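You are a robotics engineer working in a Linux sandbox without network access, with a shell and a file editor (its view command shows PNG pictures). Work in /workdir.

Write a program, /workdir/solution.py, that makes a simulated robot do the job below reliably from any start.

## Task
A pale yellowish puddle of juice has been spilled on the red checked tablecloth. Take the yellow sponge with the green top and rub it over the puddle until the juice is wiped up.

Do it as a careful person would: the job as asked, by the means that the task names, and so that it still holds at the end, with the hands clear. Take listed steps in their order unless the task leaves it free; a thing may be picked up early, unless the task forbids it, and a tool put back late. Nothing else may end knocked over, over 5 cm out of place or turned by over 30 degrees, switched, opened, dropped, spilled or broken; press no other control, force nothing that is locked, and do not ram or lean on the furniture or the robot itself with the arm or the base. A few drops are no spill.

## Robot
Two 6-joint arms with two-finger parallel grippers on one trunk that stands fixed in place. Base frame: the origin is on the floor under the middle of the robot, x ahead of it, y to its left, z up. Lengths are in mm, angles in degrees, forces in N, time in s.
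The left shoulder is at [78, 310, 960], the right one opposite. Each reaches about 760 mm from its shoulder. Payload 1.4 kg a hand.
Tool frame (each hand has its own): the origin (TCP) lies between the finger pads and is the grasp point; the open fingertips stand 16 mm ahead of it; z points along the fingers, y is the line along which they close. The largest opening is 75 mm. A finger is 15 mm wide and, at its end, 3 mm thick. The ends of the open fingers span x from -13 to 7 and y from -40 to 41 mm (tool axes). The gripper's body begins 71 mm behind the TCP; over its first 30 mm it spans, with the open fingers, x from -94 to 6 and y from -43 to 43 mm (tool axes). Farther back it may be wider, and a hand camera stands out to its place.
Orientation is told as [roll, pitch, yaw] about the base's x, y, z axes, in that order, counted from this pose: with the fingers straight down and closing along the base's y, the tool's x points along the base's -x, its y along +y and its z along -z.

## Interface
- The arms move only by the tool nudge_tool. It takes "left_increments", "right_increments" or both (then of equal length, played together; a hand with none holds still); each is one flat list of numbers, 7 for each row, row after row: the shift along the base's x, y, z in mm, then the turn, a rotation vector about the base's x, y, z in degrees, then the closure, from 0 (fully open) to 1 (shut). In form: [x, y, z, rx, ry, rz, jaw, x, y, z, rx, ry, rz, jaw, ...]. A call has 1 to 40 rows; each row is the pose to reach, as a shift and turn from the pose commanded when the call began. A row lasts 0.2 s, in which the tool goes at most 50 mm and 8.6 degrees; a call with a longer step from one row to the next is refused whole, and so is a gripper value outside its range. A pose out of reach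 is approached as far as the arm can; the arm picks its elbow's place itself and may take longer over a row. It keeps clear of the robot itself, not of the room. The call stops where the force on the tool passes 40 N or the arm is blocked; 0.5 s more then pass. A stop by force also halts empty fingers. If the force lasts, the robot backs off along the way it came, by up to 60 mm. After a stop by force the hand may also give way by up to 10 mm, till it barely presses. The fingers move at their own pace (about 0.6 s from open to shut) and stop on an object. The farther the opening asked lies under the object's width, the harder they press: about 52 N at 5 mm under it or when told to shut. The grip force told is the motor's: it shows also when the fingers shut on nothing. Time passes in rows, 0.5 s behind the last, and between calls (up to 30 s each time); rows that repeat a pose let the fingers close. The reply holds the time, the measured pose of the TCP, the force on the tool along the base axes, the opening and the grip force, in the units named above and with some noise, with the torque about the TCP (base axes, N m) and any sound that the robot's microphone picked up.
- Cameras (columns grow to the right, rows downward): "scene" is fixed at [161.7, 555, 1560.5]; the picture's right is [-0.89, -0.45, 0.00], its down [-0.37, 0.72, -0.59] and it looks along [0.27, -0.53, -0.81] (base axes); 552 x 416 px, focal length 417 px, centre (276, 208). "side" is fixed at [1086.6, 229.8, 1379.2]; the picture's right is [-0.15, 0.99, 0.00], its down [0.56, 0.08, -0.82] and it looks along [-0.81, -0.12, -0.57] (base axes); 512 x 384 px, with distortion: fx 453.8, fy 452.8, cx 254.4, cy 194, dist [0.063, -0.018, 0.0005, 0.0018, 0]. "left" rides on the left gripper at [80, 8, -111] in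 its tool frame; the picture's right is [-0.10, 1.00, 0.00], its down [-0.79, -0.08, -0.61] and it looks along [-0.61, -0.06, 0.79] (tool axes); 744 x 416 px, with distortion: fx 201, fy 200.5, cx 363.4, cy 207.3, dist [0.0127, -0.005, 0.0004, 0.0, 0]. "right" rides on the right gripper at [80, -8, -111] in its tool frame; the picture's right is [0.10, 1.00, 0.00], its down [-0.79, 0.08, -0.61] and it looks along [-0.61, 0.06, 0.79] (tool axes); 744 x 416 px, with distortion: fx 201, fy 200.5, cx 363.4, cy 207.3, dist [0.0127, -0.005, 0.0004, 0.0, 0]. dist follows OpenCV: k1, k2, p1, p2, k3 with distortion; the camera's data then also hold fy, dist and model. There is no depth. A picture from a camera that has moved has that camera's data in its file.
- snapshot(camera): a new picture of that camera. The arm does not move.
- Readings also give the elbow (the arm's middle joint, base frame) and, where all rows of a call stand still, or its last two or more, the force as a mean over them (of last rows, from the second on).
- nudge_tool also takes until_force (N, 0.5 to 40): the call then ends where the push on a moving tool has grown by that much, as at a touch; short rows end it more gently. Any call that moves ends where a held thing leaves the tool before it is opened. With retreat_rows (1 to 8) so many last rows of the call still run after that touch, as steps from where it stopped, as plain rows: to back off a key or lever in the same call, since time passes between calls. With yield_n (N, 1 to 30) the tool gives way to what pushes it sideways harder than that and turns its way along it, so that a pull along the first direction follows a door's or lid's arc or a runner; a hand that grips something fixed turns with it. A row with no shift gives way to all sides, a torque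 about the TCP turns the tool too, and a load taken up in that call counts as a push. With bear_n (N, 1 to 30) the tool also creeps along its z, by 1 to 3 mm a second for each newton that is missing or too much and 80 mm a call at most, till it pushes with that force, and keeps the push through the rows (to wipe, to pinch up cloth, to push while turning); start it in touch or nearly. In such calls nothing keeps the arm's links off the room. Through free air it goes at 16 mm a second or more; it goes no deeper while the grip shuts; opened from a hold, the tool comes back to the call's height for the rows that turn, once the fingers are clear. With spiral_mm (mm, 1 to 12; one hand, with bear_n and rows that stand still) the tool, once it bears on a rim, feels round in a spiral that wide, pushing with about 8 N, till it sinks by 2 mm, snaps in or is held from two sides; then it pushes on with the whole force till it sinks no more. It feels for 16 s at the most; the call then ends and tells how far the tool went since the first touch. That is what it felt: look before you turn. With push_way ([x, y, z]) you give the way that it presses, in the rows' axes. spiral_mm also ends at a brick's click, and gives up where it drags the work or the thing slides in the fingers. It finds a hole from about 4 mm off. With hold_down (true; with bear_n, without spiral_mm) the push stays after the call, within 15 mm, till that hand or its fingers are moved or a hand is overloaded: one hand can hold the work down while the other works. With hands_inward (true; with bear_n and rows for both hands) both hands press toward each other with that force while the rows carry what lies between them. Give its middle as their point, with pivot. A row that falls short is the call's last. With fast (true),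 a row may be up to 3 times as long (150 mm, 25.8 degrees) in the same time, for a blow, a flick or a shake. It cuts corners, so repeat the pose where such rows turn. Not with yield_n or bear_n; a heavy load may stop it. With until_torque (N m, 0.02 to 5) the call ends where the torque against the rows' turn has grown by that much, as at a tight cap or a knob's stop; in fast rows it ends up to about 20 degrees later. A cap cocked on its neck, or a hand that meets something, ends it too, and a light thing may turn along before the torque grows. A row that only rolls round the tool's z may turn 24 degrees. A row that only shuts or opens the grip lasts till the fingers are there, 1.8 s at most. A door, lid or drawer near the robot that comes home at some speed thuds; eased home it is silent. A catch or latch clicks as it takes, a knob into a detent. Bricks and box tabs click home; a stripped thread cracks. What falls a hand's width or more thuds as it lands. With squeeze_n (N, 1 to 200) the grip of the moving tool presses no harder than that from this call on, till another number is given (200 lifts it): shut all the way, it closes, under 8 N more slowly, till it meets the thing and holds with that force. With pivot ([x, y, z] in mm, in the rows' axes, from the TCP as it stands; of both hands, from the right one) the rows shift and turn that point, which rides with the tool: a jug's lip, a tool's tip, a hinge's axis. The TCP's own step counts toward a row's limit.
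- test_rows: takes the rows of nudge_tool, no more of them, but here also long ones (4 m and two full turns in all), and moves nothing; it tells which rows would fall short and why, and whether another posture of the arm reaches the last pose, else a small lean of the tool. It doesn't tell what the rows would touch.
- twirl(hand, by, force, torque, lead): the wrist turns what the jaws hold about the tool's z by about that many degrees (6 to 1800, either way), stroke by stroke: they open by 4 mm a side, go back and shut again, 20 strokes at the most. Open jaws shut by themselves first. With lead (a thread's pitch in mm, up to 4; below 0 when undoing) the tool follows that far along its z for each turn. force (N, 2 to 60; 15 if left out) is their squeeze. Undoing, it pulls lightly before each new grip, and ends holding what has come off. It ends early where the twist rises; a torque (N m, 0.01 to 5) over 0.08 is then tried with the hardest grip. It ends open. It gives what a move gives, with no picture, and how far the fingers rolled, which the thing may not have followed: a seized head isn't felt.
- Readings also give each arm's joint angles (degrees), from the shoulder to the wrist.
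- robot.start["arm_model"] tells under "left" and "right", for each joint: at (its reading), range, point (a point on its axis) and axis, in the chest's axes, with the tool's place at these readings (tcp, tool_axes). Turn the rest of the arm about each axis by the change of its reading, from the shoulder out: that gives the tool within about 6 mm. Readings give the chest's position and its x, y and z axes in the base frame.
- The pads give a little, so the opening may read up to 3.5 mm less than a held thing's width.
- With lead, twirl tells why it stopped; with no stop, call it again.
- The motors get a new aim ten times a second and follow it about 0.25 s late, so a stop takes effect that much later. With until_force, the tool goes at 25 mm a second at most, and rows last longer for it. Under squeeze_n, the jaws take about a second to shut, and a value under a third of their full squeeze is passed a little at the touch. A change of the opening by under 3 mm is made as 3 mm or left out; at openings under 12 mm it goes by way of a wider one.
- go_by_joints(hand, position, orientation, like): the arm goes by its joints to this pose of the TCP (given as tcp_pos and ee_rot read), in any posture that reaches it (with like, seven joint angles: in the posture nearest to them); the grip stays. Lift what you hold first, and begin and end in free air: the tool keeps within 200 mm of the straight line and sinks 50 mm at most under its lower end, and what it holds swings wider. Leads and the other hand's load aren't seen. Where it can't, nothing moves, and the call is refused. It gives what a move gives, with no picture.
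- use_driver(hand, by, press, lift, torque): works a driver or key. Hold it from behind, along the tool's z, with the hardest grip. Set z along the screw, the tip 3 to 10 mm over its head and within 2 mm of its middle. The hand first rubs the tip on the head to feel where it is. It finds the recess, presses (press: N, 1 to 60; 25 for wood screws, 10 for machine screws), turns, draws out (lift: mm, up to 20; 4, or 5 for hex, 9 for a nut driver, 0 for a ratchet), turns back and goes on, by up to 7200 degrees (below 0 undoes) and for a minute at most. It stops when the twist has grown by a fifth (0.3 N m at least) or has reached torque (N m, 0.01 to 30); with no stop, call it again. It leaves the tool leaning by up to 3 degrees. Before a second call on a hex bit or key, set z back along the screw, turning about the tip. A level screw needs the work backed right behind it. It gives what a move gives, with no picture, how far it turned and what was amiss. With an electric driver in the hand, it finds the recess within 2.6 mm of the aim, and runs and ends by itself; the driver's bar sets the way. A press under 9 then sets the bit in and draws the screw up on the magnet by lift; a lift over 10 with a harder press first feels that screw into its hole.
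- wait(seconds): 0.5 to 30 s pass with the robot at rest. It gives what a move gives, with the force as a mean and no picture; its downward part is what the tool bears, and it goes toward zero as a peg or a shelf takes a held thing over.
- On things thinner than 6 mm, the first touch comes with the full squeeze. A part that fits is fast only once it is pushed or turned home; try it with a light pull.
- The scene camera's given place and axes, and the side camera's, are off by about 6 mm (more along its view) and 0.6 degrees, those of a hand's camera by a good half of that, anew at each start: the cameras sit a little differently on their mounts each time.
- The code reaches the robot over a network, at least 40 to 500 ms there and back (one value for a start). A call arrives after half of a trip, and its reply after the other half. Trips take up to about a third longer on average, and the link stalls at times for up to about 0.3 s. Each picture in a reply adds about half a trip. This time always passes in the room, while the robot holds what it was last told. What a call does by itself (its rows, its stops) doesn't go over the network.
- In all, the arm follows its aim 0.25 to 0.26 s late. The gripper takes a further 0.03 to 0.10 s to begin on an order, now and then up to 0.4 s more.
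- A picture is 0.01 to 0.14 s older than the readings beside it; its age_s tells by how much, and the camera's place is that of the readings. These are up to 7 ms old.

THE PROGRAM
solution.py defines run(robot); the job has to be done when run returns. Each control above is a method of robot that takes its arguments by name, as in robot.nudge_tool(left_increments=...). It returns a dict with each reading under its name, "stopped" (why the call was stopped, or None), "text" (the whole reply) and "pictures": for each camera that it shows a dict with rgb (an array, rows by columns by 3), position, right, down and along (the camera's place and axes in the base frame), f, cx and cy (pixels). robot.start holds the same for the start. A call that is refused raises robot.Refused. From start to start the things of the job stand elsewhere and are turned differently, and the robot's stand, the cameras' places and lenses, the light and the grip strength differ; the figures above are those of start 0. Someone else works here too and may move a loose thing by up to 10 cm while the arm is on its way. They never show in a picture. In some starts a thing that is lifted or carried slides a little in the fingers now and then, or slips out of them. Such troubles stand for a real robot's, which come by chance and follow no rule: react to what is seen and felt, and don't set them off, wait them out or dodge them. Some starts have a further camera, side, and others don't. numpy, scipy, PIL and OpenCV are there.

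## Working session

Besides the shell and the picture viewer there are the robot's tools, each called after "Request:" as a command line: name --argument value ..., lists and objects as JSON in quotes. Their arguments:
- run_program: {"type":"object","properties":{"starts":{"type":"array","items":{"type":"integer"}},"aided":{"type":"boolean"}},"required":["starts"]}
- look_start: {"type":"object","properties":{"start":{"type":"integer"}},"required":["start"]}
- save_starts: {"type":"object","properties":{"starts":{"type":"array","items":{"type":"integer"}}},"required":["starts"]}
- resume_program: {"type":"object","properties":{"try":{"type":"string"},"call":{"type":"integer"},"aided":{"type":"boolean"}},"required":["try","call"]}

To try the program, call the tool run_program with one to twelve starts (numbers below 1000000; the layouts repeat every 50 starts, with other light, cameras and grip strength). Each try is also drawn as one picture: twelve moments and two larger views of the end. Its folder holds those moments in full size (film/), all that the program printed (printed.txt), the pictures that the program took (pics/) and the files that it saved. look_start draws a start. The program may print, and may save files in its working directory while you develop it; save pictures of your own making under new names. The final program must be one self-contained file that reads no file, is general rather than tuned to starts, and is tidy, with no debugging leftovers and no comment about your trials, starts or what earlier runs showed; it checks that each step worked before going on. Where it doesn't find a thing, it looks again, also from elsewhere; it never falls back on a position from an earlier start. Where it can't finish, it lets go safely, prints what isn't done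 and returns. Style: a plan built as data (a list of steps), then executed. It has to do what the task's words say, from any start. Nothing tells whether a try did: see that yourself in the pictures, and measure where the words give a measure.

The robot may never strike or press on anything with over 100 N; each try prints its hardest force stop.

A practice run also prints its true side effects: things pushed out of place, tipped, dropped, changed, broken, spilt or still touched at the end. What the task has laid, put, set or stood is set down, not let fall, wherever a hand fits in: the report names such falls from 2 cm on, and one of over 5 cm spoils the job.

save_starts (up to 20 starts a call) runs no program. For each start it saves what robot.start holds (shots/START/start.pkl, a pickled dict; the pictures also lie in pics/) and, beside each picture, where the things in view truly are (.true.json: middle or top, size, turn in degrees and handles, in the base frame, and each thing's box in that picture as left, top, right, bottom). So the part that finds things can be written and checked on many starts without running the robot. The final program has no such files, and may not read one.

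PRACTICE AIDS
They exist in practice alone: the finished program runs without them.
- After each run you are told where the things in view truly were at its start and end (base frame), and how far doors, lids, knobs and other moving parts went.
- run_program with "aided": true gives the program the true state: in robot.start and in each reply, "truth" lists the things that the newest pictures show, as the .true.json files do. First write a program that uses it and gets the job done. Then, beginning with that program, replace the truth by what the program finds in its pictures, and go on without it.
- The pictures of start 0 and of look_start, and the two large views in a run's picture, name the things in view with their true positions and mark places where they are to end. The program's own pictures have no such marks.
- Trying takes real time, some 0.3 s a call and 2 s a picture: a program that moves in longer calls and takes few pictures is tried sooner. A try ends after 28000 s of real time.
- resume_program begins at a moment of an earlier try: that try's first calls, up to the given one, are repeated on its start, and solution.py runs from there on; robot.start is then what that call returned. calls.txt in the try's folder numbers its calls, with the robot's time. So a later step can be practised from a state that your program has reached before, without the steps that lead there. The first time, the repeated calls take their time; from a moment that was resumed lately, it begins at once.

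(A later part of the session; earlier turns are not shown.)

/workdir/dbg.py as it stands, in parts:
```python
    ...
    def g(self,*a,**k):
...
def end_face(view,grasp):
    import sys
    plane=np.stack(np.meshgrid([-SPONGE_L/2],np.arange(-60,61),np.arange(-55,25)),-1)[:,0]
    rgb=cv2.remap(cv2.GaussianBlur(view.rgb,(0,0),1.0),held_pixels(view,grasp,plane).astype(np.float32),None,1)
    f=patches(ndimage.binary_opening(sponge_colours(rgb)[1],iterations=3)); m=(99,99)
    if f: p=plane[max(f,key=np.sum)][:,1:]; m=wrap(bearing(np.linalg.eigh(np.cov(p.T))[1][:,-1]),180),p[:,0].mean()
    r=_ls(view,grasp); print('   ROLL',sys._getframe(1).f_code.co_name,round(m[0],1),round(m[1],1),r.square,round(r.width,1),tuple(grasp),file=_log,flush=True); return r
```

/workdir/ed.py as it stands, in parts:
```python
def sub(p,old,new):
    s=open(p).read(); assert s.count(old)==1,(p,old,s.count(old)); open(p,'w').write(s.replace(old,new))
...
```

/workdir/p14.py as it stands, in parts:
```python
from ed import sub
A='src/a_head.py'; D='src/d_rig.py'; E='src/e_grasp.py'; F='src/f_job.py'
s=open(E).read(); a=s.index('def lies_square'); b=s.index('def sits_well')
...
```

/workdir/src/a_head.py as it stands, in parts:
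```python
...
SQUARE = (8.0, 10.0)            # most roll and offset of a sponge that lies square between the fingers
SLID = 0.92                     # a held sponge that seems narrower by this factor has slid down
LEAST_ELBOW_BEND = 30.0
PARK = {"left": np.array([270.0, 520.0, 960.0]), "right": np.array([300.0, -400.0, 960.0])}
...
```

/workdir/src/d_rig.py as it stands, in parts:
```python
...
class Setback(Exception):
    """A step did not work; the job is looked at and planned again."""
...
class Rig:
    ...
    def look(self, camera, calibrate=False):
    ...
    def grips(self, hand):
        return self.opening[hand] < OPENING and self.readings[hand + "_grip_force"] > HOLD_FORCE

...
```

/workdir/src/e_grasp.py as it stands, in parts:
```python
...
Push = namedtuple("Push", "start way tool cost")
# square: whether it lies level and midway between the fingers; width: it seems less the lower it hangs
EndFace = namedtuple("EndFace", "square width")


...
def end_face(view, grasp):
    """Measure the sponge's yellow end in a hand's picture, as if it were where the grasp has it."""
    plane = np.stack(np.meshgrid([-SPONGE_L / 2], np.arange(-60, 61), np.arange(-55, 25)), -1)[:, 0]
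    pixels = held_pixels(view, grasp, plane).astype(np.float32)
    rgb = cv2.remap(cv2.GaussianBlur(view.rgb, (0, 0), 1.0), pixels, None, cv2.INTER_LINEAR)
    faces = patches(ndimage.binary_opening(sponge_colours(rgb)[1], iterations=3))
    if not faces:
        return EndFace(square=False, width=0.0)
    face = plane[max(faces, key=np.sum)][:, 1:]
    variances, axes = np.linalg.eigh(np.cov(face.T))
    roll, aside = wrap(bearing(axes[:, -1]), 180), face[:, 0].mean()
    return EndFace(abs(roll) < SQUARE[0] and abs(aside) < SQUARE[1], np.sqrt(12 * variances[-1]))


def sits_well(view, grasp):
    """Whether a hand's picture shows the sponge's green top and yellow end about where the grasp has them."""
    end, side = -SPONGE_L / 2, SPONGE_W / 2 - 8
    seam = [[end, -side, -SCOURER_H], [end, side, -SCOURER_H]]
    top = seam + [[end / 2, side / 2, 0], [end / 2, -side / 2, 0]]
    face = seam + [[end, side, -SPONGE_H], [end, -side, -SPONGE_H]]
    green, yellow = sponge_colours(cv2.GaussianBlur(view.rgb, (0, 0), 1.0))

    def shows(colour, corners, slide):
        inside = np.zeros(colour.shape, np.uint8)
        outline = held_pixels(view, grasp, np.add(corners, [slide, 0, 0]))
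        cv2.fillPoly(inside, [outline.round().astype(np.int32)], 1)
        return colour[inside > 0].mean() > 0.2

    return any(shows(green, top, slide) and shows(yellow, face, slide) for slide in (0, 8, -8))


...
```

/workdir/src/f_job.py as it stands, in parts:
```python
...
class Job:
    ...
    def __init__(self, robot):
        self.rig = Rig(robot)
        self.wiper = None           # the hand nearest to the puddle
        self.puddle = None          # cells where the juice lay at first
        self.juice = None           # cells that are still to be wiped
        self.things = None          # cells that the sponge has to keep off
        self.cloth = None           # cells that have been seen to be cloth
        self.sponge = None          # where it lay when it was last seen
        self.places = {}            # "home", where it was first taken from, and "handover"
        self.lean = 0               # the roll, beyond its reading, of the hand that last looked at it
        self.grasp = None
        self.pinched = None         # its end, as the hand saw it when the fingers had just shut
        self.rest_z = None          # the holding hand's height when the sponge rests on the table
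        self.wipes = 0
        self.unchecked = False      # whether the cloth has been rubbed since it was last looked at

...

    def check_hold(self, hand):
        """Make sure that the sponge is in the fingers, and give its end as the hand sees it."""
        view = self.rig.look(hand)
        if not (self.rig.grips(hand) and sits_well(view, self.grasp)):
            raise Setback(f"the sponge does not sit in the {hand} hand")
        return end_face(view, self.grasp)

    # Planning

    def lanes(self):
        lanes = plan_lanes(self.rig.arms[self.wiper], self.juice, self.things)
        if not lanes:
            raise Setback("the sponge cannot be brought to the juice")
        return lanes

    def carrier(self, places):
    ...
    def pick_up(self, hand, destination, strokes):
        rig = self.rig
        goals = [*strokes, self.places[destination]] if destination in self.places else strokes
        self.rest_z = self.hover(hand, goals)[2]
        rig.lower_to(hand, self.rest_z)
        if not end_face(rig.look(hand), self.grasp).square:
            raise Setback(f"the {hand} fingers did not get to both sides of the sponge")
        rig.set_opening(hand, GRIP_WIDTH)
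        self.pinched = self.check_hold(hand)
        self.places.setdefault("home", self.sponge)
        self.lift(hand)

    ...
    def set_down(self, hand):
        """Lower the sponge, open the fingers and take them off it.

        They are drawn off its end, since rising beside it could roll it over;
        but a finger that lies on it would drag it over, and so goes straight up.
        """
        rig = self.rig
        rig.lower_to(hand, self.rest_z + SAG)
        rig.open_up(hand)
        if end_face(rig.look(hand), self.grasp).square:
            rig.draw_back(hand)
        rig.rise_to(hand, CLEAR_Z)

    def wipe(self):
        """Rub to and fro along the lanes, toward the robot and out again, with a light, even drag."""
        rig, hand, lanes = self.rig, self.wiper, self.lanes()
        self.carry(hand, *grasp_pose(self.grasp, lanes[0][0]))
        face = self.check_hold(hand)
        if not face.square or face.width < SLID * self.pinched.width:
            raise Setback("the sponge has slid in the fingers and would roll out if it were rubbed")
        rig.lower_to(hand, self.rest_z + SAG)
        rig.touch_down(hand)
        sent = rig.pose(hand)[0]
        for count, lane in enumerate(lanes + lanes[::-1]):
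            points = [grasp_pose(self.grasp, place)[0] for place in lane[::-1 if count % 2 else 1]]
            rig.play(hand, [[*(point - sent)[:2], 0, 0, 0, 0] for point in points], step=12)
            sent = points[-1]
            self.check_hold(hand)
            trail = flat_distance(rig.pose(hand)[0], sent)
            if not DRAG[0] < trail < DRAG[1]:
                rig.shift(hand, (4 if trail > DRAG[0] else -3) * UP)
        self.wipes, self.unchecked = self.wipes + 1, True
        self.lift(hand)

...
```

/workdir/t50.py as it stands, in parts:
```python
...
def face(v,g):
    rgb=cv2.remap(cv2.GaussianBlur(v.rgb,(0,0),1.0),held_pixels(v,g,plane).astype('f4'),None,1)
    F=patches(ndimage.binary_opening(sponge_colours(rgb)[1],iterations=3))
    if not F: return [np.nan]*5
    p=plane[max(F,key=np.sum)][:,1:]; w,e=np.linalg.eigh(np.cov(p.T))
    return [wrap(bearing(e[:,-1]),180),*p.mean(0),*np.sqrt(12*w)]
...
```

Request:
run_program --starts '[715,700,703,726,727,707,719,714]'

```text
start 715: the program ran to its end; ended at 391 s after 223 calls; force stops 0; side effects: sponge tipped; picture: runs/049_start715/film.png
truly, at the start (base frame, mm): sponge middle [447.0, 61.0, 776.0]; chilli middle [658.0, -135.0, 763.0], turned -89.0 degrees; turmeric root middle [659.0, -234.0, 768.0], turned -90.0 degrees; turmeric root middle [648.0, -281.0, 768.0], turned -90.0 degrees; chilli middle [659.0, -101.0, 764.0], turned -90.0 degrees; white lid middle [655.0, -385.0, 875.0], turned -90.0 degrees; chilli middle [659.0, -73.0, 763.0], turned -95.0 degrees; chilli middle [658.0, -34.0, 763.0], turned -93.0 degrees; empty jar middle [655.0, -385.0, 819.0], turned -90.0 degrees; turmeric slice middle [647.0, 86.0, 767.0], turned 50.0 degrees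; turmeric slice middle [652.0, 120.0, 768.0], turned 120.0 degrees; chilli middle [659.0, -3.0, 764.0], turned -90.0 degrees; blue saucer middle [665.0, 95.0, 769.0], turned -90.0 degrees; turmeric slice middle [669.0, 103.0, 773.0], turned -170.0 degrees; turmeric slice middle [668.0, 100.0, 768.0], turned -90.0 degrees; ginger slice middle [649.0, 219.0, 768.0], turned -20.0 degrees
truly, at the end (base frame, mm): sponge middle [543.0, -84.0, 776.0]; white lid middle [655.0, -385.0, 875.0], turned -90.0 degrees; empty jar middle [655.0, -385.0, 819.0], turned -90.0 degrees; turmeric root middle [648.0, -281.0, 768.0], turned -90.0 degrees; candle middle [640.0, 365.0, 782.0], turned -90.0 degrees; measuring jug middle [705.0, -500.0, 818.0], turned -30.0 degrees; turmeric root middle [659.0, -234.0, 768.0], turned -90.0 degrees; lemon wedge middle [671.0, 581.0, 770.0], turned -85.0 degrees
INJECT lift-shut
Setback: the sponge does not sit in the right hand
Setback: the sponge was not found
Setback: the sponge was not found
Setback: the sponge was not found
Setback: the sponge was not found
Setback: the sponge was not found
Setback: the sponge was not found
Setback: the sponge was not found
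Setback: the sponge was not found
Setback: the sponge was not found
Setback: the sponge was not found
Setback: the sponge was not found
Setback: the sponge was not found
Setback: the sponge was not found
Not done: the juice is not all wiped up

start 700: the program ran to its end; ended at 119 s after 77 calls; force stops 0; side effects: none; picture: runs/049_start700/film.png
truly, at the start (base frame, mm): sponge middle [524.0, 10.0, 776.0]; chilli middle [708.0, -185.0, 763.0], turned -89.0 degrees; chilli middle [709.0, -151.0, 764.0], turned -90.0 degrees; turmeric root middle [709.0, -284.0, 768.0], turned -90.0 degrees; chilli middle [709.0, -123.0, 763.0], turned -95.0 degrees; turmeric root middle [698.0, -331.0, 768.0], turned -90.0 degrees; chilli middle [708.0, -84.0, 763.0], turned -93.0 degrees; chilli middle [709.0, -53.0, 764.0], turned -90.0 degrees; white lid middle [705.0, -435.0, 875.0], turned -90.0 degrees
truly, at the end (base frame, mm): sponge middle [527.0, 13.0, 776.0]; white lid middle [705.0, -435.0, 875.0], turned -90.0 degrees; empty jar middle [705.0, -435.0, 819.0], turned -90.0 degrees
INJECT lift-shut
Done: the juice is wiped up and the sponge is laid down

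start 703: the program ran to its end; ended at 120 s after 76 calls; force stops 0; side effects: none; picture: runs/049_start703/film.png
truly, at the start (base frame, mm): sponge middle [448.0, 139.0, 776.0]
truly, at the end (base frame, mm): sponge middle [449.0, 137.0, 776.0]; white lid middle [655.0, -385.0, 875.0], turned -90.0 degrees; empty jar middle [655.0, -385.0, 819.0], turned -90.0 degrees; turmeric root middle [648.0, -281.0, 768.0], turned -90.0 degrees; measuring jug middle [705.0, -500.0, 818.0], turned -30.0 degrees; turmeric root middle [660.0, -234.0, 768.0], turned -90.0 degrees; candle middle [640.0, 365.0, 782.0], turned -90.0 degrees
INJECT lift-shut
Done: the juice is wiped up and the sponge is laid down

start 726: the program ran to its end; ended at 151 s after 106 calls; force stops 0; side effects: none; picture: runs/049_start726/film.png
truly, at the start (base frame, mm): sponge middle [436.0, 122.0, 776.0]; chilli middle [708.0, -85.0, 763.0], turned -89.0 degrees; turmeric root middle [709.0, -184.0, 768.0], turned -90.0 degrees; turmeric root middle [698.0, -231.0, 768.0], turned -90.0 degrees; chilli middle [709.0, -51.0, 764.0], turned -90.0 degrees; white lid middle [705.0, -335.0, 875.0], turned -90.0 degrees; chilli middle [709.0, -23.0, 763.0], turned -95.0 degrees
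truly, at the end (base frame, mm): sponge middle [430.0, 108.0, 776.0]; white lid middle [705.0, -335.0, 875.0], turned -90.0 degrees; empty jar middle [705.0, -335.0, 819.0], turned -90.0 degrees
INJECT lift-shut
Setback: the sponge has slid in the fingers and would roll out if it were rubbed
Done: the juice is wiped up and the sponge is laid down

start 727: the program ran to its end; ended at 148 s after 111 calls; force stops 0; side effects: none; picture: runs/049_start727/film.png
truly, at the start (base frame, mm): sponge middle [608.0, -22.0, 776.0]
truly, at the end (base frame, mm): sponge middle [604.0, -25.0, 776.0]
INJECT lift-shut
Setback: the sponge has slid in the fingers and would roll out if it were rubbed
Done: the juice is wiped up and the sponge is laid down

start 707: the program ran to its end; ended at 215 s after 139 calls; force stops 0; side effects: none; picture: runs/049_start707/film.png
truly, at the start (base frame, mm): sponge middle [642.0, 13.0, 776.0]
truly, at the end (base frame, mm): sponge middle [636.0, 13.0, 776.0]
INJECT lift-shut
Done: the juice is wiped up and the sponge is laid down

start 719: the program ran to its end; ended at 189 s after 118 calls; force stops 0; side effects: none; picture: runs/049_start719/film.png
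truly, at the start (base frame, mm): sponge middle [457.0, 66.0, 776.0]; chilli middle [658.0, -135.0, 763.0], turned -89.0 degrees; turmeric root middle [659.0, -234.0, 768.0], turned -90.0 degrees; turmeric root middle [648.0, -281.0, 768.0], turned -90.0 degrees; chilli middle [659.0, -101.0, 764.0], turned -90.0 degrees; white lid middle [655.0, -385.0, 875.0], turned -90.0 degrees; chilli middle [659.0, -73.0, 763.0], turned -95.0 degrees; candle middle [640.0, 365.0, 782.0], turned -90.0 degrees; lemon wedge middle [671.0, 581.0, 770.0], turned -85.0 degrees; chilli middle [658.0, -34.0, 763.0], turned -93.0 degrees; empty jar middle [655.0, -385.0, 819.0], turned -90.0 degrees; lemon wedge middle [672.0, 627.0, 770.0], turned -98.0 degrees; chilli middle [659.0, -3.0, 764.0], turned -90.0 degrees; steel plate middle [690.0, 605.0, 770.0], turned -90.0 degrees; lemon wedge middle [702.0, 581.0, 771.0], turned -88.0 degrees; lemon wedge middle [703.0, 630.0, 771.0], turned -91.0 degrees
truly, at the end (base frame, mm): sponge middle [457.0, 67.0, 776.0]; white lid middle [655.0, -385.0, 875.0], turned -90.0 degrees; empty jar middle [655.0, -385.0, 819.0], turned -90.0 degrees; turmeric root middle [648.0, -281.0, 768.0], turned -90.0 degrees; candle middle [640.0, 365.0, 782.0], turned -90.0 degrees; turmeric root middle [659.0, -234.0, 768.0], turned -90.0 degrees; measuring jug middle [705.0, -500.0, 818.0], turned -30.0 degrees; lemon wedge middle [671.0, 581.0, 770.0], turned -85.0 degrees
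INJECT lift-shut
Setback: the sponge does not sit in the right hand
Done: the juice is wiped up and the sponge is laid down

start 714: the program ran to its end; ended at 203 s after 138 calls; force stops 0; side effects: none; picture: runs/049_start714/film.png
truly, at the start (base frame, mm): sponge middle [565.0, 71.0, 776.0]
truly, at the end (base frame, mm): sponge middle [562.0, 70.0, 776.0]
INJECT lift-shut
Done: the juice is wiped up and the sponge is laid down
```

```bash
cd /workdir && for d in runs/049*; do echo $d; grep -h "ROLL" $d/trace.txt | head -18 | awk '{printf "%s:%s/%s%s ", substr($2,1,1),$3,$6,($5=="True"?"":"!")}'; echo;  grep "check_hold" $d/trace.txt | head -14 | grep -o "g3[0-9.]*/[0-9.]*" | sed 's/g.*\///' | tr '\n' ' '; echo; done; python3 - <<'EOF'
import re,glob,numpy as np
out=[]
for d in [x for a in('02','03','041','042','044','047') for x in glob.glob(f'/workdir/runs/{a}*/trace.txt')]:
    seq=[]
    for l in open(d):
        if 'set_opening' in l and '36.0' in l: seq=[]
        m=re.search(r'check_hold.* g(3[\d.]+)/([\d.]+)',l)
        if m: seq.append(float(m.group(2)))
        if 'touch_down' in l and len(seq)>=4: out.append((seq[3]/seq[0],seq[3],d[14:-10],seq[:4]))
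print(len(out),np.percentile([o[0] for o in out],[0,2,5,25,50,75,100]).round(2),np.percentile([o[1] for o in out],[0,2,5,25,50,75,100]).round(2))
for o in sorted(out)[:8]: print(o[2:],round(o[0],2))
EOF
```

```text
runs/049_start700
p:-0.4/60.1 c:0.8/60.5 c:-0.7/57.0 c:1.6/57.2 c:1.3/56.8 c:14.5/48.0! c:-10.7/53.5! c:13.0/49.8! c:-11.2/53.4! c:11.2/52.8! c:-9.2/55.6! c:12.9/52.7! c:-6.6/56.7 c:2.0/56.4 c:-0.9/57.0 c:1.1/57.1 s:0.3/56.9 
8.1 4.9 4.9 5.4 5.9 5.8 5.9 
runs/049_start703
p:-0.4/59.0 c:-0.9/59.2 c:0.2/56.7 c:0.6/57.0 c:0.5/56.5 c:8.2/50.3! c:-10.6/54.2! c:7.9/50.1 c:-10.2/54.9! c:5.9/52.5 c:-8.8/55.7! c:6.2/53.5 c:-7.5/56.9 c:0.0/56.7 c:-0.3/56.5 c:-0.8/57.0 s:-1.4/56.2 
7.8 5.2 5.1 5.7 6.2 6.5 6.8 
runs/049_start707
p:0.6/60.2 c:3.8/61.3 c:6.0/57.2 c:6.1/57.4 c:6.1/57.4 s:3.0/58.8 p:-0.4/62.3 c:-1.8/62.9 c:-3.0/61.9 c:-2.5/62.0 c:-3.0/61.5 c:0.6/60.7 c:-4.7/61.6 c:1.2/60.0 c:-4.6/61.9 c:1.1/60.1 c:-4.8/61.5 c:1.1/60.3 
5.9 5.5 4.8 4.8 8.2 6.9 7.5 
runs/049_start714
p:0.7/61.8 c:-0.6/61.9 c:-0.7/57.4 c:-2.0/56.2 c:-1.8/57.1 s:-10.1/56.2! p:-0.2/59.9 c:-0.4/60.9 c:-0.5/59.4 c:0.2/60.7 c:-0.1/59.6 c:2.6/58.1 c:-3.1/60.2 c:2.7/57.9 c:-2.3/60.3 c:2.0/57.6 c:-2.8/59.7 c:2.2/58.2 
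9.0 5.5 5.6 5.5 9.0 7.9 8.2 
runs/049_start715
p:-1.4/61.4 c:-3.3/61.1 c:4.6/58.1 c:4.5/57.7 c:4.1/57.5 
8.7 5.9 5.4 5.1 0.0 
runs/049_start719
p:0.7/63.7 c:1.8/64.1 c:-2.3/59.6 c:0.4/59.1 c:-1.4/59.7 c:19.5/56.0! c:-16.3/57.6! c:21.2/57.1! c:-23.0/59.7! p:0.4/58.6 c:0.2/58.2 c:0.9/58.4 c:1.3/58.5 c:0.5/57.5 c:4.7/56.1 c:-5.9/57.3 c:7.8/54.3 c:-5.6/57.3 
8.6 4.2 4.6 4.3 5.1 4.4 4.4 
runs/049_start726
p:0.4/57.9 c:0.7/57.1 c:-8.8/54.0! c:-8.6/52.2! c:-9.0/52.3! s:9.4/53.5! p:-1.2/64.2 c:-1.4/65.1 c:-0.8/64.6 c:-1.0/65.1 c:-1.1/64.4 c:2.0/62.1 c:-4.2/63.4 c:2.6/61.7 c:-4.1/62.9 c:2.1/61.8 c:-3.5/63.4 c:2.1/62.6 
8.4 6.4 6.4 7.3 7.1 7.2 
runs/049_start727
p:-0.0/58.8 c:0.0/58.3 c:0.1/52.2 c:0.7/52.9 c:0.6/52.5 s:0.1/55.0 p:0.1/59.0 c:-0.3/58.3 c:0.8/57.4 c:1.2/57.5 c:0.7/58.2 c:3.7/55.8 c:-2.3/57.4 c:3.7/55.1 c:-2.3/56.6 c:3.5/54.8 c:-2.6/57.1 c:3.2/55.6 
7.4 6.2 6.7 6.3 7.9 7.3 6.9 
86 [0.74 0.78 0.8  0.84 0.88 0.92 0.97] [5.4  5.97 6.22 6.6  7.1  7.5  8.8 ]
('044_start532', [7.3, 5.6, 5.6, 5.4]) 0.74
('029_start175', [8.1, 6.9, 6.6, 6.3]) 0.78
('021_start19', [8.8, 7.1, 7.4, 6.9]) 0.78
('029_start172', [9.0, 7.2, 7.6, 7.1]) 0.79
('044_start632', [7.4, 6.1, 6.5, 5.9]) 0.8
('029_start165', [9.3, 7.9, 7.9, 7.5]) 0.81
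('034_start183', [8.2, 6.8, 6.6, 6.7]) 0.82
('037_start33', [8.2, 7.5, 6.3, 6.7]) 0.82
```

```bash
cd /workdir && cat > p15.py <<'EOF'
from ed import sub
A='src/a_head.py'; D='src/d_rig.py'; E='src/e_grasp.py'; F='src/f_job.py'
sub(E,'''# square: whether it lies level and midway between the fingers; width: it seems less the lower it hangs
EndFace = namedtuple("EndFace", "square width")
''','''# there, square: whether the sponge is between the fingers, and level and midway between them;
# width, force: its seeming width and the grip force, which both shrink as it slides down
Hold = namedtuple("Hold", "there square width force")
''')
sub(E,'''    """Measure the sponge's yellow end in a hand's picture, as if it were where the grasp has it."""
''','''    """Whether a hand's picture shows the sponge's yellow end square to the grasp, and how wide."""
''')
sub(E,'return EndFace(square=False, width=0.0)','return False, 0.0')
sub(E,'return EndFace(abs(roll) < SQUARE[0] and abs(aside) < SQUARE[1], np.sqrt(12 * variances[-1]))','return abs(roll) < SQUARE[0] and abs(aside) < SQUARE[1], np.sqrt(12 * variances[-1])')
sub(E,'def sits_well','def between_fingers')
sub(A,'''SLID = 0.92                     # a held sponge that seems narrower by this factor has slid down
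''','''SLID = (0.935, 0.7)             # a sponge with less of its first seeming width or grip force has slid
''')
s=open(F).read(); a=s.index('    def check_hold'); b=s.index('    # Planning')
s=s[:a]+'''    def hold(self, hand):
        view, force = self.rig.look(hand), self.rig.readings[hand + "_grip_force"]
        return Hold(between_fingers(view, self.grasp), *end_face(view, self.grasp), force)

    def check_hold(self, hand):
        hold = self.hold(hand)
        if not (hold.there and self.rig.grips(hand)):
            raise Setback(f"the sponge does not sit in the {hand} hand")
        return hold

    def check_firm(self, hand):
        """A sponge that hangs low or lopsided in the fingers would roll out of them when it is rubbed."""
        hold, first = self.check_hold(hand), self.first_hold
        if not hold.square or hold.width < SLID[0] * first.width or hold.force < SLID[1] * first.force:
            raise Setback(f"the sponge has slid in the {hand} hand")

'''+s[b:]; open(F,'w').write(s)
sub(F,'if not end_face(rig.look(hand), self.grasp).square:','if not self.hold(hand).square:')
sub(F,'if end_face(rig.look(hand), self.grasp).square:','if self.hold(hand).square:')
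sub(F,'self.pinched = self.check_hold','self.first_hold = self.check_hold')
sub(F,'''        self.pinched = None         # its end, as the hand saw it when the fingers had just shut
''','''        self.first_hold = None      # how the sponge sat when the fingers had just shut
''')
sub(F,'''        face = self.check_hold(hand)
        if not face.square or face.width < SLID * self.pinched.width:
            raise Setback("the sponge has slid in the fingers and would roll out if it were rubbed")
''','''        self.check_firm(hand)
''')
sub('dbg.py','''f' {np.round(getattr(sits_well,"shares",0),2)} {self.grasp}\'''',"f' {self.grasp}'")
sub('dbg.py','sys._getframe(1).f_code.co_name,round(m[0],1),round(m[1],1),r.square,round(r.width,1)','sys._getframe(2).f_code.co_name,round(m[0],1),round(m[1],1),r[0],round(r[1],1)')
EOF
python3 p15.py; ./build.sh e15.py
```

```text
(no output)
```

Request:
run_program --starts '[715,719,765,753,758,766]'

```text
start 715: the program ran to its end; ended at 150 s after 104 calls; force stops 0; side effects: none; picture: runs/050_start715/film.png
truly, at the start (base frame, mm): sponge middle [447.0, 61.0, 776.0]; chilli middle [658.0, -135.0, 763.0], turned -89.0 degrees; turmeric root middle [659.0, -234.0, 768.0], turned -90.0 degrees; turmeric root middle [648.0, -281.0, 768.0], turned -90.0 degrees; chilli middle [659.0, -101.0, 764.0], turned -90.0 degrees; white lid middle [655.0, -385.0, 875.0], turned -90.0 degrees; chilli middle [659.0, -73.0, 763.0], turned -95.0 degrees; chilli middle [658.0, -34.0, 763.0], turned -93.0 degrees; empty jar middle [655.0, -385.0, 819.0], turned -90.0 degrees; turmeric slice middle [647.0, 86.0, 767.0], turned 50.0 degrees; turmeric slice middle [652.0, 120.0, 768.0], turned 120.0 degrees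; chilli middle [659.0, -3.0, 764.0], turned -90.0 degrees; blue saucer middle [665.0, 95.0, 769.0], turned -90.0 degrees; turmeric slice middle [669.0, 103.0, 773.0], turned -170.0 degrees; turmeric slice middle [668.0, 100.0, 768.0], turned -90.0 degrees; ginger slice middle [649.0, 219.0, 768.0], turned -20.0 degrees
truly, at the end (base frame, mm): sponge middle [442.0, 58.0, 776.0]; white lid middle [655.0, -385.0, 875.0], turned -90.0 degrees; empty jar middle [655.0, -385.0, 819.0], turned -90.0 degrees; turmeric root middle [648.0, -281.0, 768.0], turned -90.0 degrees; measuring jug middle [705.0, -500.0, 818.0], turned -30.0 degrees; candle middle [640.0, 365.0, 782.0], turned -90.0 degrees; turmeric root middle [659.0, -234.0, 768.0], turned -90.0 degrees; lemon wedge middle [671.0, 581.0, 770.0], turned -85.0 degrees
INJECT lift-shut
Setback: the sponge has slid in the right hand
Done: the juice is wiped up and the sponge is laid down

start 719: the program ran to its end; ended at 167 s after 109 calls; force stops 0; side effects: none; picture: runs/050_start719/film.png
truly, at the start (base frame, mm): sponge middle [457.0, 66.0, 776.0]; chilli middle [658.0, -135.0, 763.0], turned -89.0 degrees; turmeric root middle [659.0, -234.0, 768.0], turned -90.0 degrees; turmeric root middle [648.0, -281.0, 768.0], turned -90.0 degrees; chilli middle [659.0, -101.0, 764.0], turned -90.0 degrees; white lid middle [655.0, -385.0, 875.0], turned -90.0 degrees; chilli middle [659.0, -73.0, 763.0], turned -95.0 degrees; candle middle [640.0, 365.0, 782.0], turned -90.0 degrees; lemon wedge middle [671.0, 581.0, 770.0], turned -85.0 degrees; chilli middle [658.0, -34.0, 763.0], turned -93.0 degrees; empty jar middle [655.0, -385.0, 819.0], turned -90.0 degrees;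 lemon wedge middle [672.0, 627.0, 770.0], turned -98.0 degrees; chilli middle [659.0, -3.0, 764.0], turned -90.0 degrees; steel plate middle [690.0, 605.0, 770.0], turned -90.0 degrees; lemon wedge middle [702.0, 581.0, 771.0], turned -88.0 degrees; lemon wedge middle [703.0, 630.0, 771.0], turned -91.0 degrees
truly, at the end (base frame, mm): sponge middle [456.0, 62.0, 776.0]; white lid middle [655.0, -385.0, 875.0], turned -90.0 degrees; empty jar middle [655.0, -385.0, 819.0], turned -90.0 degrees; turmeric root middle [648.0, -281.0, 768.0], turned -90.0 degrees; measuring jug middle [705.0, -500.0, 818.0], turned -30.0 degrees; turmeric root middle [659.0, -234.0, 768.0], turned -90.0 degrees; candle middle [640.0, 365.0, 782.0], turned -90.0 degrees; lemon wedge middle [671.0, 581.0, 770.0], turned -85.0 degrees
INJECT lift-shut
Setback: the sponge has slid in the right hand
Done: the juice is wiped up and the sponge is laid down

start 765: the program ran to its end; ended at 164 s after 106 calls; force stops 0; side effects: none; picture: runs/050_start765/film.png
truly, at the start (base frame, mm): sponge middle [447.0, 61.0, 776.0]; turmeric root middle [648.0, -281.0, 768.0], turned -90.0 degrees; turmeric root middle [659.0, -234.0, 768.0], turned -90.0 degrees; chilli middle [658.0, -135.0, 763.0], turned -89.0 degrees; white lid middle [655.0, -385.0, 875.0], turned -90.0 degrees; chilli middle [659.0, -101.0, 764.0], turned -90.0 degrees; turmeric slice middle [647.0, 86.0, 767.0], turned 50.0 degrees; turmeric slice middle [652.0, 120.0, 768.0], turned 120.0 degrees; chilli middle [659.0, -73.0, 763.0], turned -95.0 degrees; empty jar middle [655.0, -385.0, 819.0], turned -90.0 degrees; turmeric slice middle [669.0, 103.0, 773.0], turned -170.0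 degrees; ginger slice middle [649.0, 219.0, 768.0], turned -20.0 degrees; blue saucer middle [665.0, 95.0, 769.0], turned -90.0 degrees; turmeric slice middle [668.0, 100.0, 768.0], turned -90.0 degrees; chilli middle [658.0, -34.0, 763.0], turned -93.0 degrees; chilli middle [659.0, -3.0, 764.0], turned -90.0 degrees
truly, at the end (base frame, mm): sponge middle [441.0, 58.0, 776.0]; white lid middle [655.0, -385.0, 875.0], turned -90.0 degrees; empty jar middle [655.0, -385.0, 819.0], turned -90.0 degrees; turmeric root middle [648.0, -281.0, 768.0], turned -90.0 degrees; measuring jug middle [705.0, -500.0, 818.0], turned -30.0 degrees; candle middle [640.0, 365.0, 782.0], turned -90.0 degrees; turmeric root middle [659.0, -234.0, 768.0], turned -90.0 degrees; lemon wedge middle [671.0, 581.0, 770.0], turned -85.0 degrees
INJECT lift-shut
Setback: the sponge has slid in the right hand
Done: the juice is wiped up and the sponge is laid down

start 753: the program ran to its end; ended at 197 s after 134 calls; force stops 0; side effects: none; picture: runs/050_start753/film.png
truly, at the start (base frame, mm): sponge middle [448.0, 139.0, 776.0]; ginger slice middle [649.0, 219.0, 768.0], turned -20.0 degrees; ginger slice middle [654.0, 247.0, 773.0], turned -170.0 degrees; ginger slice middle [652.0, 248.0, 768.0], turned -90.0 degrees; turmeric slice middle [652.0, 120.0, 768.0], turned 120.0 degrees; turmeric slice middle [647.0, 86.0, 767.0], turned 50.0 degrees; white saucer middle [665.0, 230.0, 769.0], turned -90.0 degrees; turmeric slice middle [669.0, 103.0, 773.0], turned -170.0 degrees; ginger slice middle [677.0, 209.0, 767.0], turned 50.0 degrees; blue saucer middle [665.0, 95.0, 769.0], turned -90.0 degrees; turmeric slice middle [668.0, 100.0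, 768.0], turned -90.0 degrees; candle middle [640.0, 365.0, 782.0], turned -90.0 degrees; ginger slice middle [683.0, 240.0, 768.0], turned 120.0 degrees; turmeric slice middle [676.0, 78.0, 769.0], turned -20.0 degrees; chilli middle [658.0, -135.0, 763.0], turned -89.0 degrees; chilli middle [659.0, -101.0, 764.0], turned -90.0 degrees
truly, at the end (base frame, mm): sponge middle [435.0, 155.0, 776.0]; white lid middle [655.0, -385.0, 875.0], turned -90.0 degrees; empty jar middle [655.0, -385.0, 819.0], turned -90.0 degrees; turmeric root middle [648.0, -281.0, 768.0], turned -90.0 degrees; measuring jug middle [705.0, -500.0, 818.0], turned -30.0 degrees; turmeric root middle [659.0, -234.0, 768.0], turned -90.0 degrees; candle middle [640.0, 365.0, 782.0], turned -90.0 degrees; lemon wedge middle [671.0, 581.0, 770.0], turned -85.0 degrees
INJECT lift-shut
Setback: the sponge has slid in the right hand
Done: the juice is wiped up and the sponge is laid down

start 758: the program ran to its end; ended at 145 s after 106 calls; force stops 0; side effects: none; picture: runs/050_start758/film.png
truly, at the start (base frame, mm): sponge middle [502.0, 71.0, 776.0]; lemon wedge middle [671.0, 531.0, 770.0], turned -85.0 degrees; lemon wedge middle [672.0, 577.0, 770.0], turned -98.0 degrees; candle middle [640.0, 315.0, 782.0], turned -90.0 degrees; chilli middle [658.0, -185.0, 763.0], turned -89.0 degrees; chilli middle [659.0, -151.0, 764.0], turned -90.0 degrees; steel plate middle [690.0, 555.0, 770.0], turned -90.0 degrees; turmeric root middle [659.0, -284.0, 768.0], turned -90.0 degrees; lemon wedge middle [702.0, 531.0, 771.0], turned -88.0 degrees; chilli middle [659.0, -123.0, 763.0], turned -95.0 degrees; turmeric root middle [648.0, -331.0, 768.0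], turned -90.0 degrees; lemon wedge middle [703.0, 580.0, 771.0], turned -91.0 degrees; white lid middle [655.0, -435.0, 875.0], turned -90.0 degrees; chilli middle [658.0, -84.0, 763.0], turned -93.0 degrees; chilli middle [659.0, -53.0, 764.0], turned -90.0 degrees; lemon wedge middle [732.0, 531.0, 770.0], turned -100.0 degrees
truly, at the end (base frame, mm): sponge middle [498.0, 68.0, 776.0]; white lid middle [655.0, -435.0, 875.0], turned -90.0 degrees; empty jar middle [655.0, -435.0, 819.0], turned -90.0 degrees; turmeric root middle [648.0, -331.0, 768.0], turned -90.0 degrees; turmeric root middle [659.0, -284.0, 768.0], turned -90.0 degrees; lemon wedge middle [671.0, 531.0, 770.0], turned -85.0 degrees; lemon wedge middle [672.0, 577.0, 770.0], turned -98.0 degrees
INJECT lift-shut
Setback: the sponge has slid in the right hand
Done: the juice is wiped up and the sponge is laid down

start 766: the program ran to its end; ended at 158 s after 104 calls; force stops 0; side effects: none; picture: runs/050_start766/film.png
truly, at the start (base frame, mm): sponge middle [471.0, 23.0, 776.0]; turmeric slice middle [697.0, 36.0, 767.0], turned 50.0 degrees; turmeric slice middle [702.0, 70.0, 768.0], turned 120.0 degrees; ginger slice middle [699.0, 169.0, 768.0], turned -20.0 degrees; ginger slice middle [704.0, 197.0, 773.0], turned -170.0 degrees; ginger slice middle [702.0, 198.0, 768.0], turned -90.0 degrees; turmeric slice middle [719.0, 53.0, 773.0], turned -170.0 degrees; blue saucer middle [715.0, 45.0, 769.0], turned -90.0 degrees; turmeric slice middle [718.0, 50.0, 768.0], turned -90.0 degrees; white saucer middle [715.0, 180.0, 769.0], turned -90.0 degrees; turmeric slice middle [726.0, 28.0, 769.0], turned -20.0 degrees; chilli middle [709.0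, -53.0, 764.0], turned -90.0 degrees; ginger slice middle [727.0, 159.0, 767.0], turned 50.0 degrees
truly, at the end (base frame, mm): sponge middle [465.0, 20.0, 776.0]; white lid middle [705.0, -435.0, 875.0], turned -90.0 degrees; empty jar middle [705.0, -435.0, 819.0], turned -90.0 degrees; turmeric root middle [698.0, -331.0, 768.0], turned -90.0 degrees
INJECT lift-shut
Setback: the sponge has slid in the right hand
Done: the juice is wiped up and the sponge is laid down
```

```bash
cd /workdir && cat build.sh && ./build.sh final && cp solution.py final_candidate_4.py && wc -l solution.py && python3 -m pyflakes solution.py; awk 'length>112' solution.py | head; grep -n -i -E "debug|trace|trial|start [0-9]|open\(|imwrite|truth" solution.py
```

```text
#!/bin/bash
cd /workdir; cat src/[a-f]_*.py > sol.py
if [ "$1" = final ]; then cp sol.py solution.py; else cat sol.py dbg.py $1 > solution.py; fi
python3 -m pyflakes sol.py 2>/dev/null; python3 -c "import sol"
1155 solution.py
python3.13: No module named pyflakes
```

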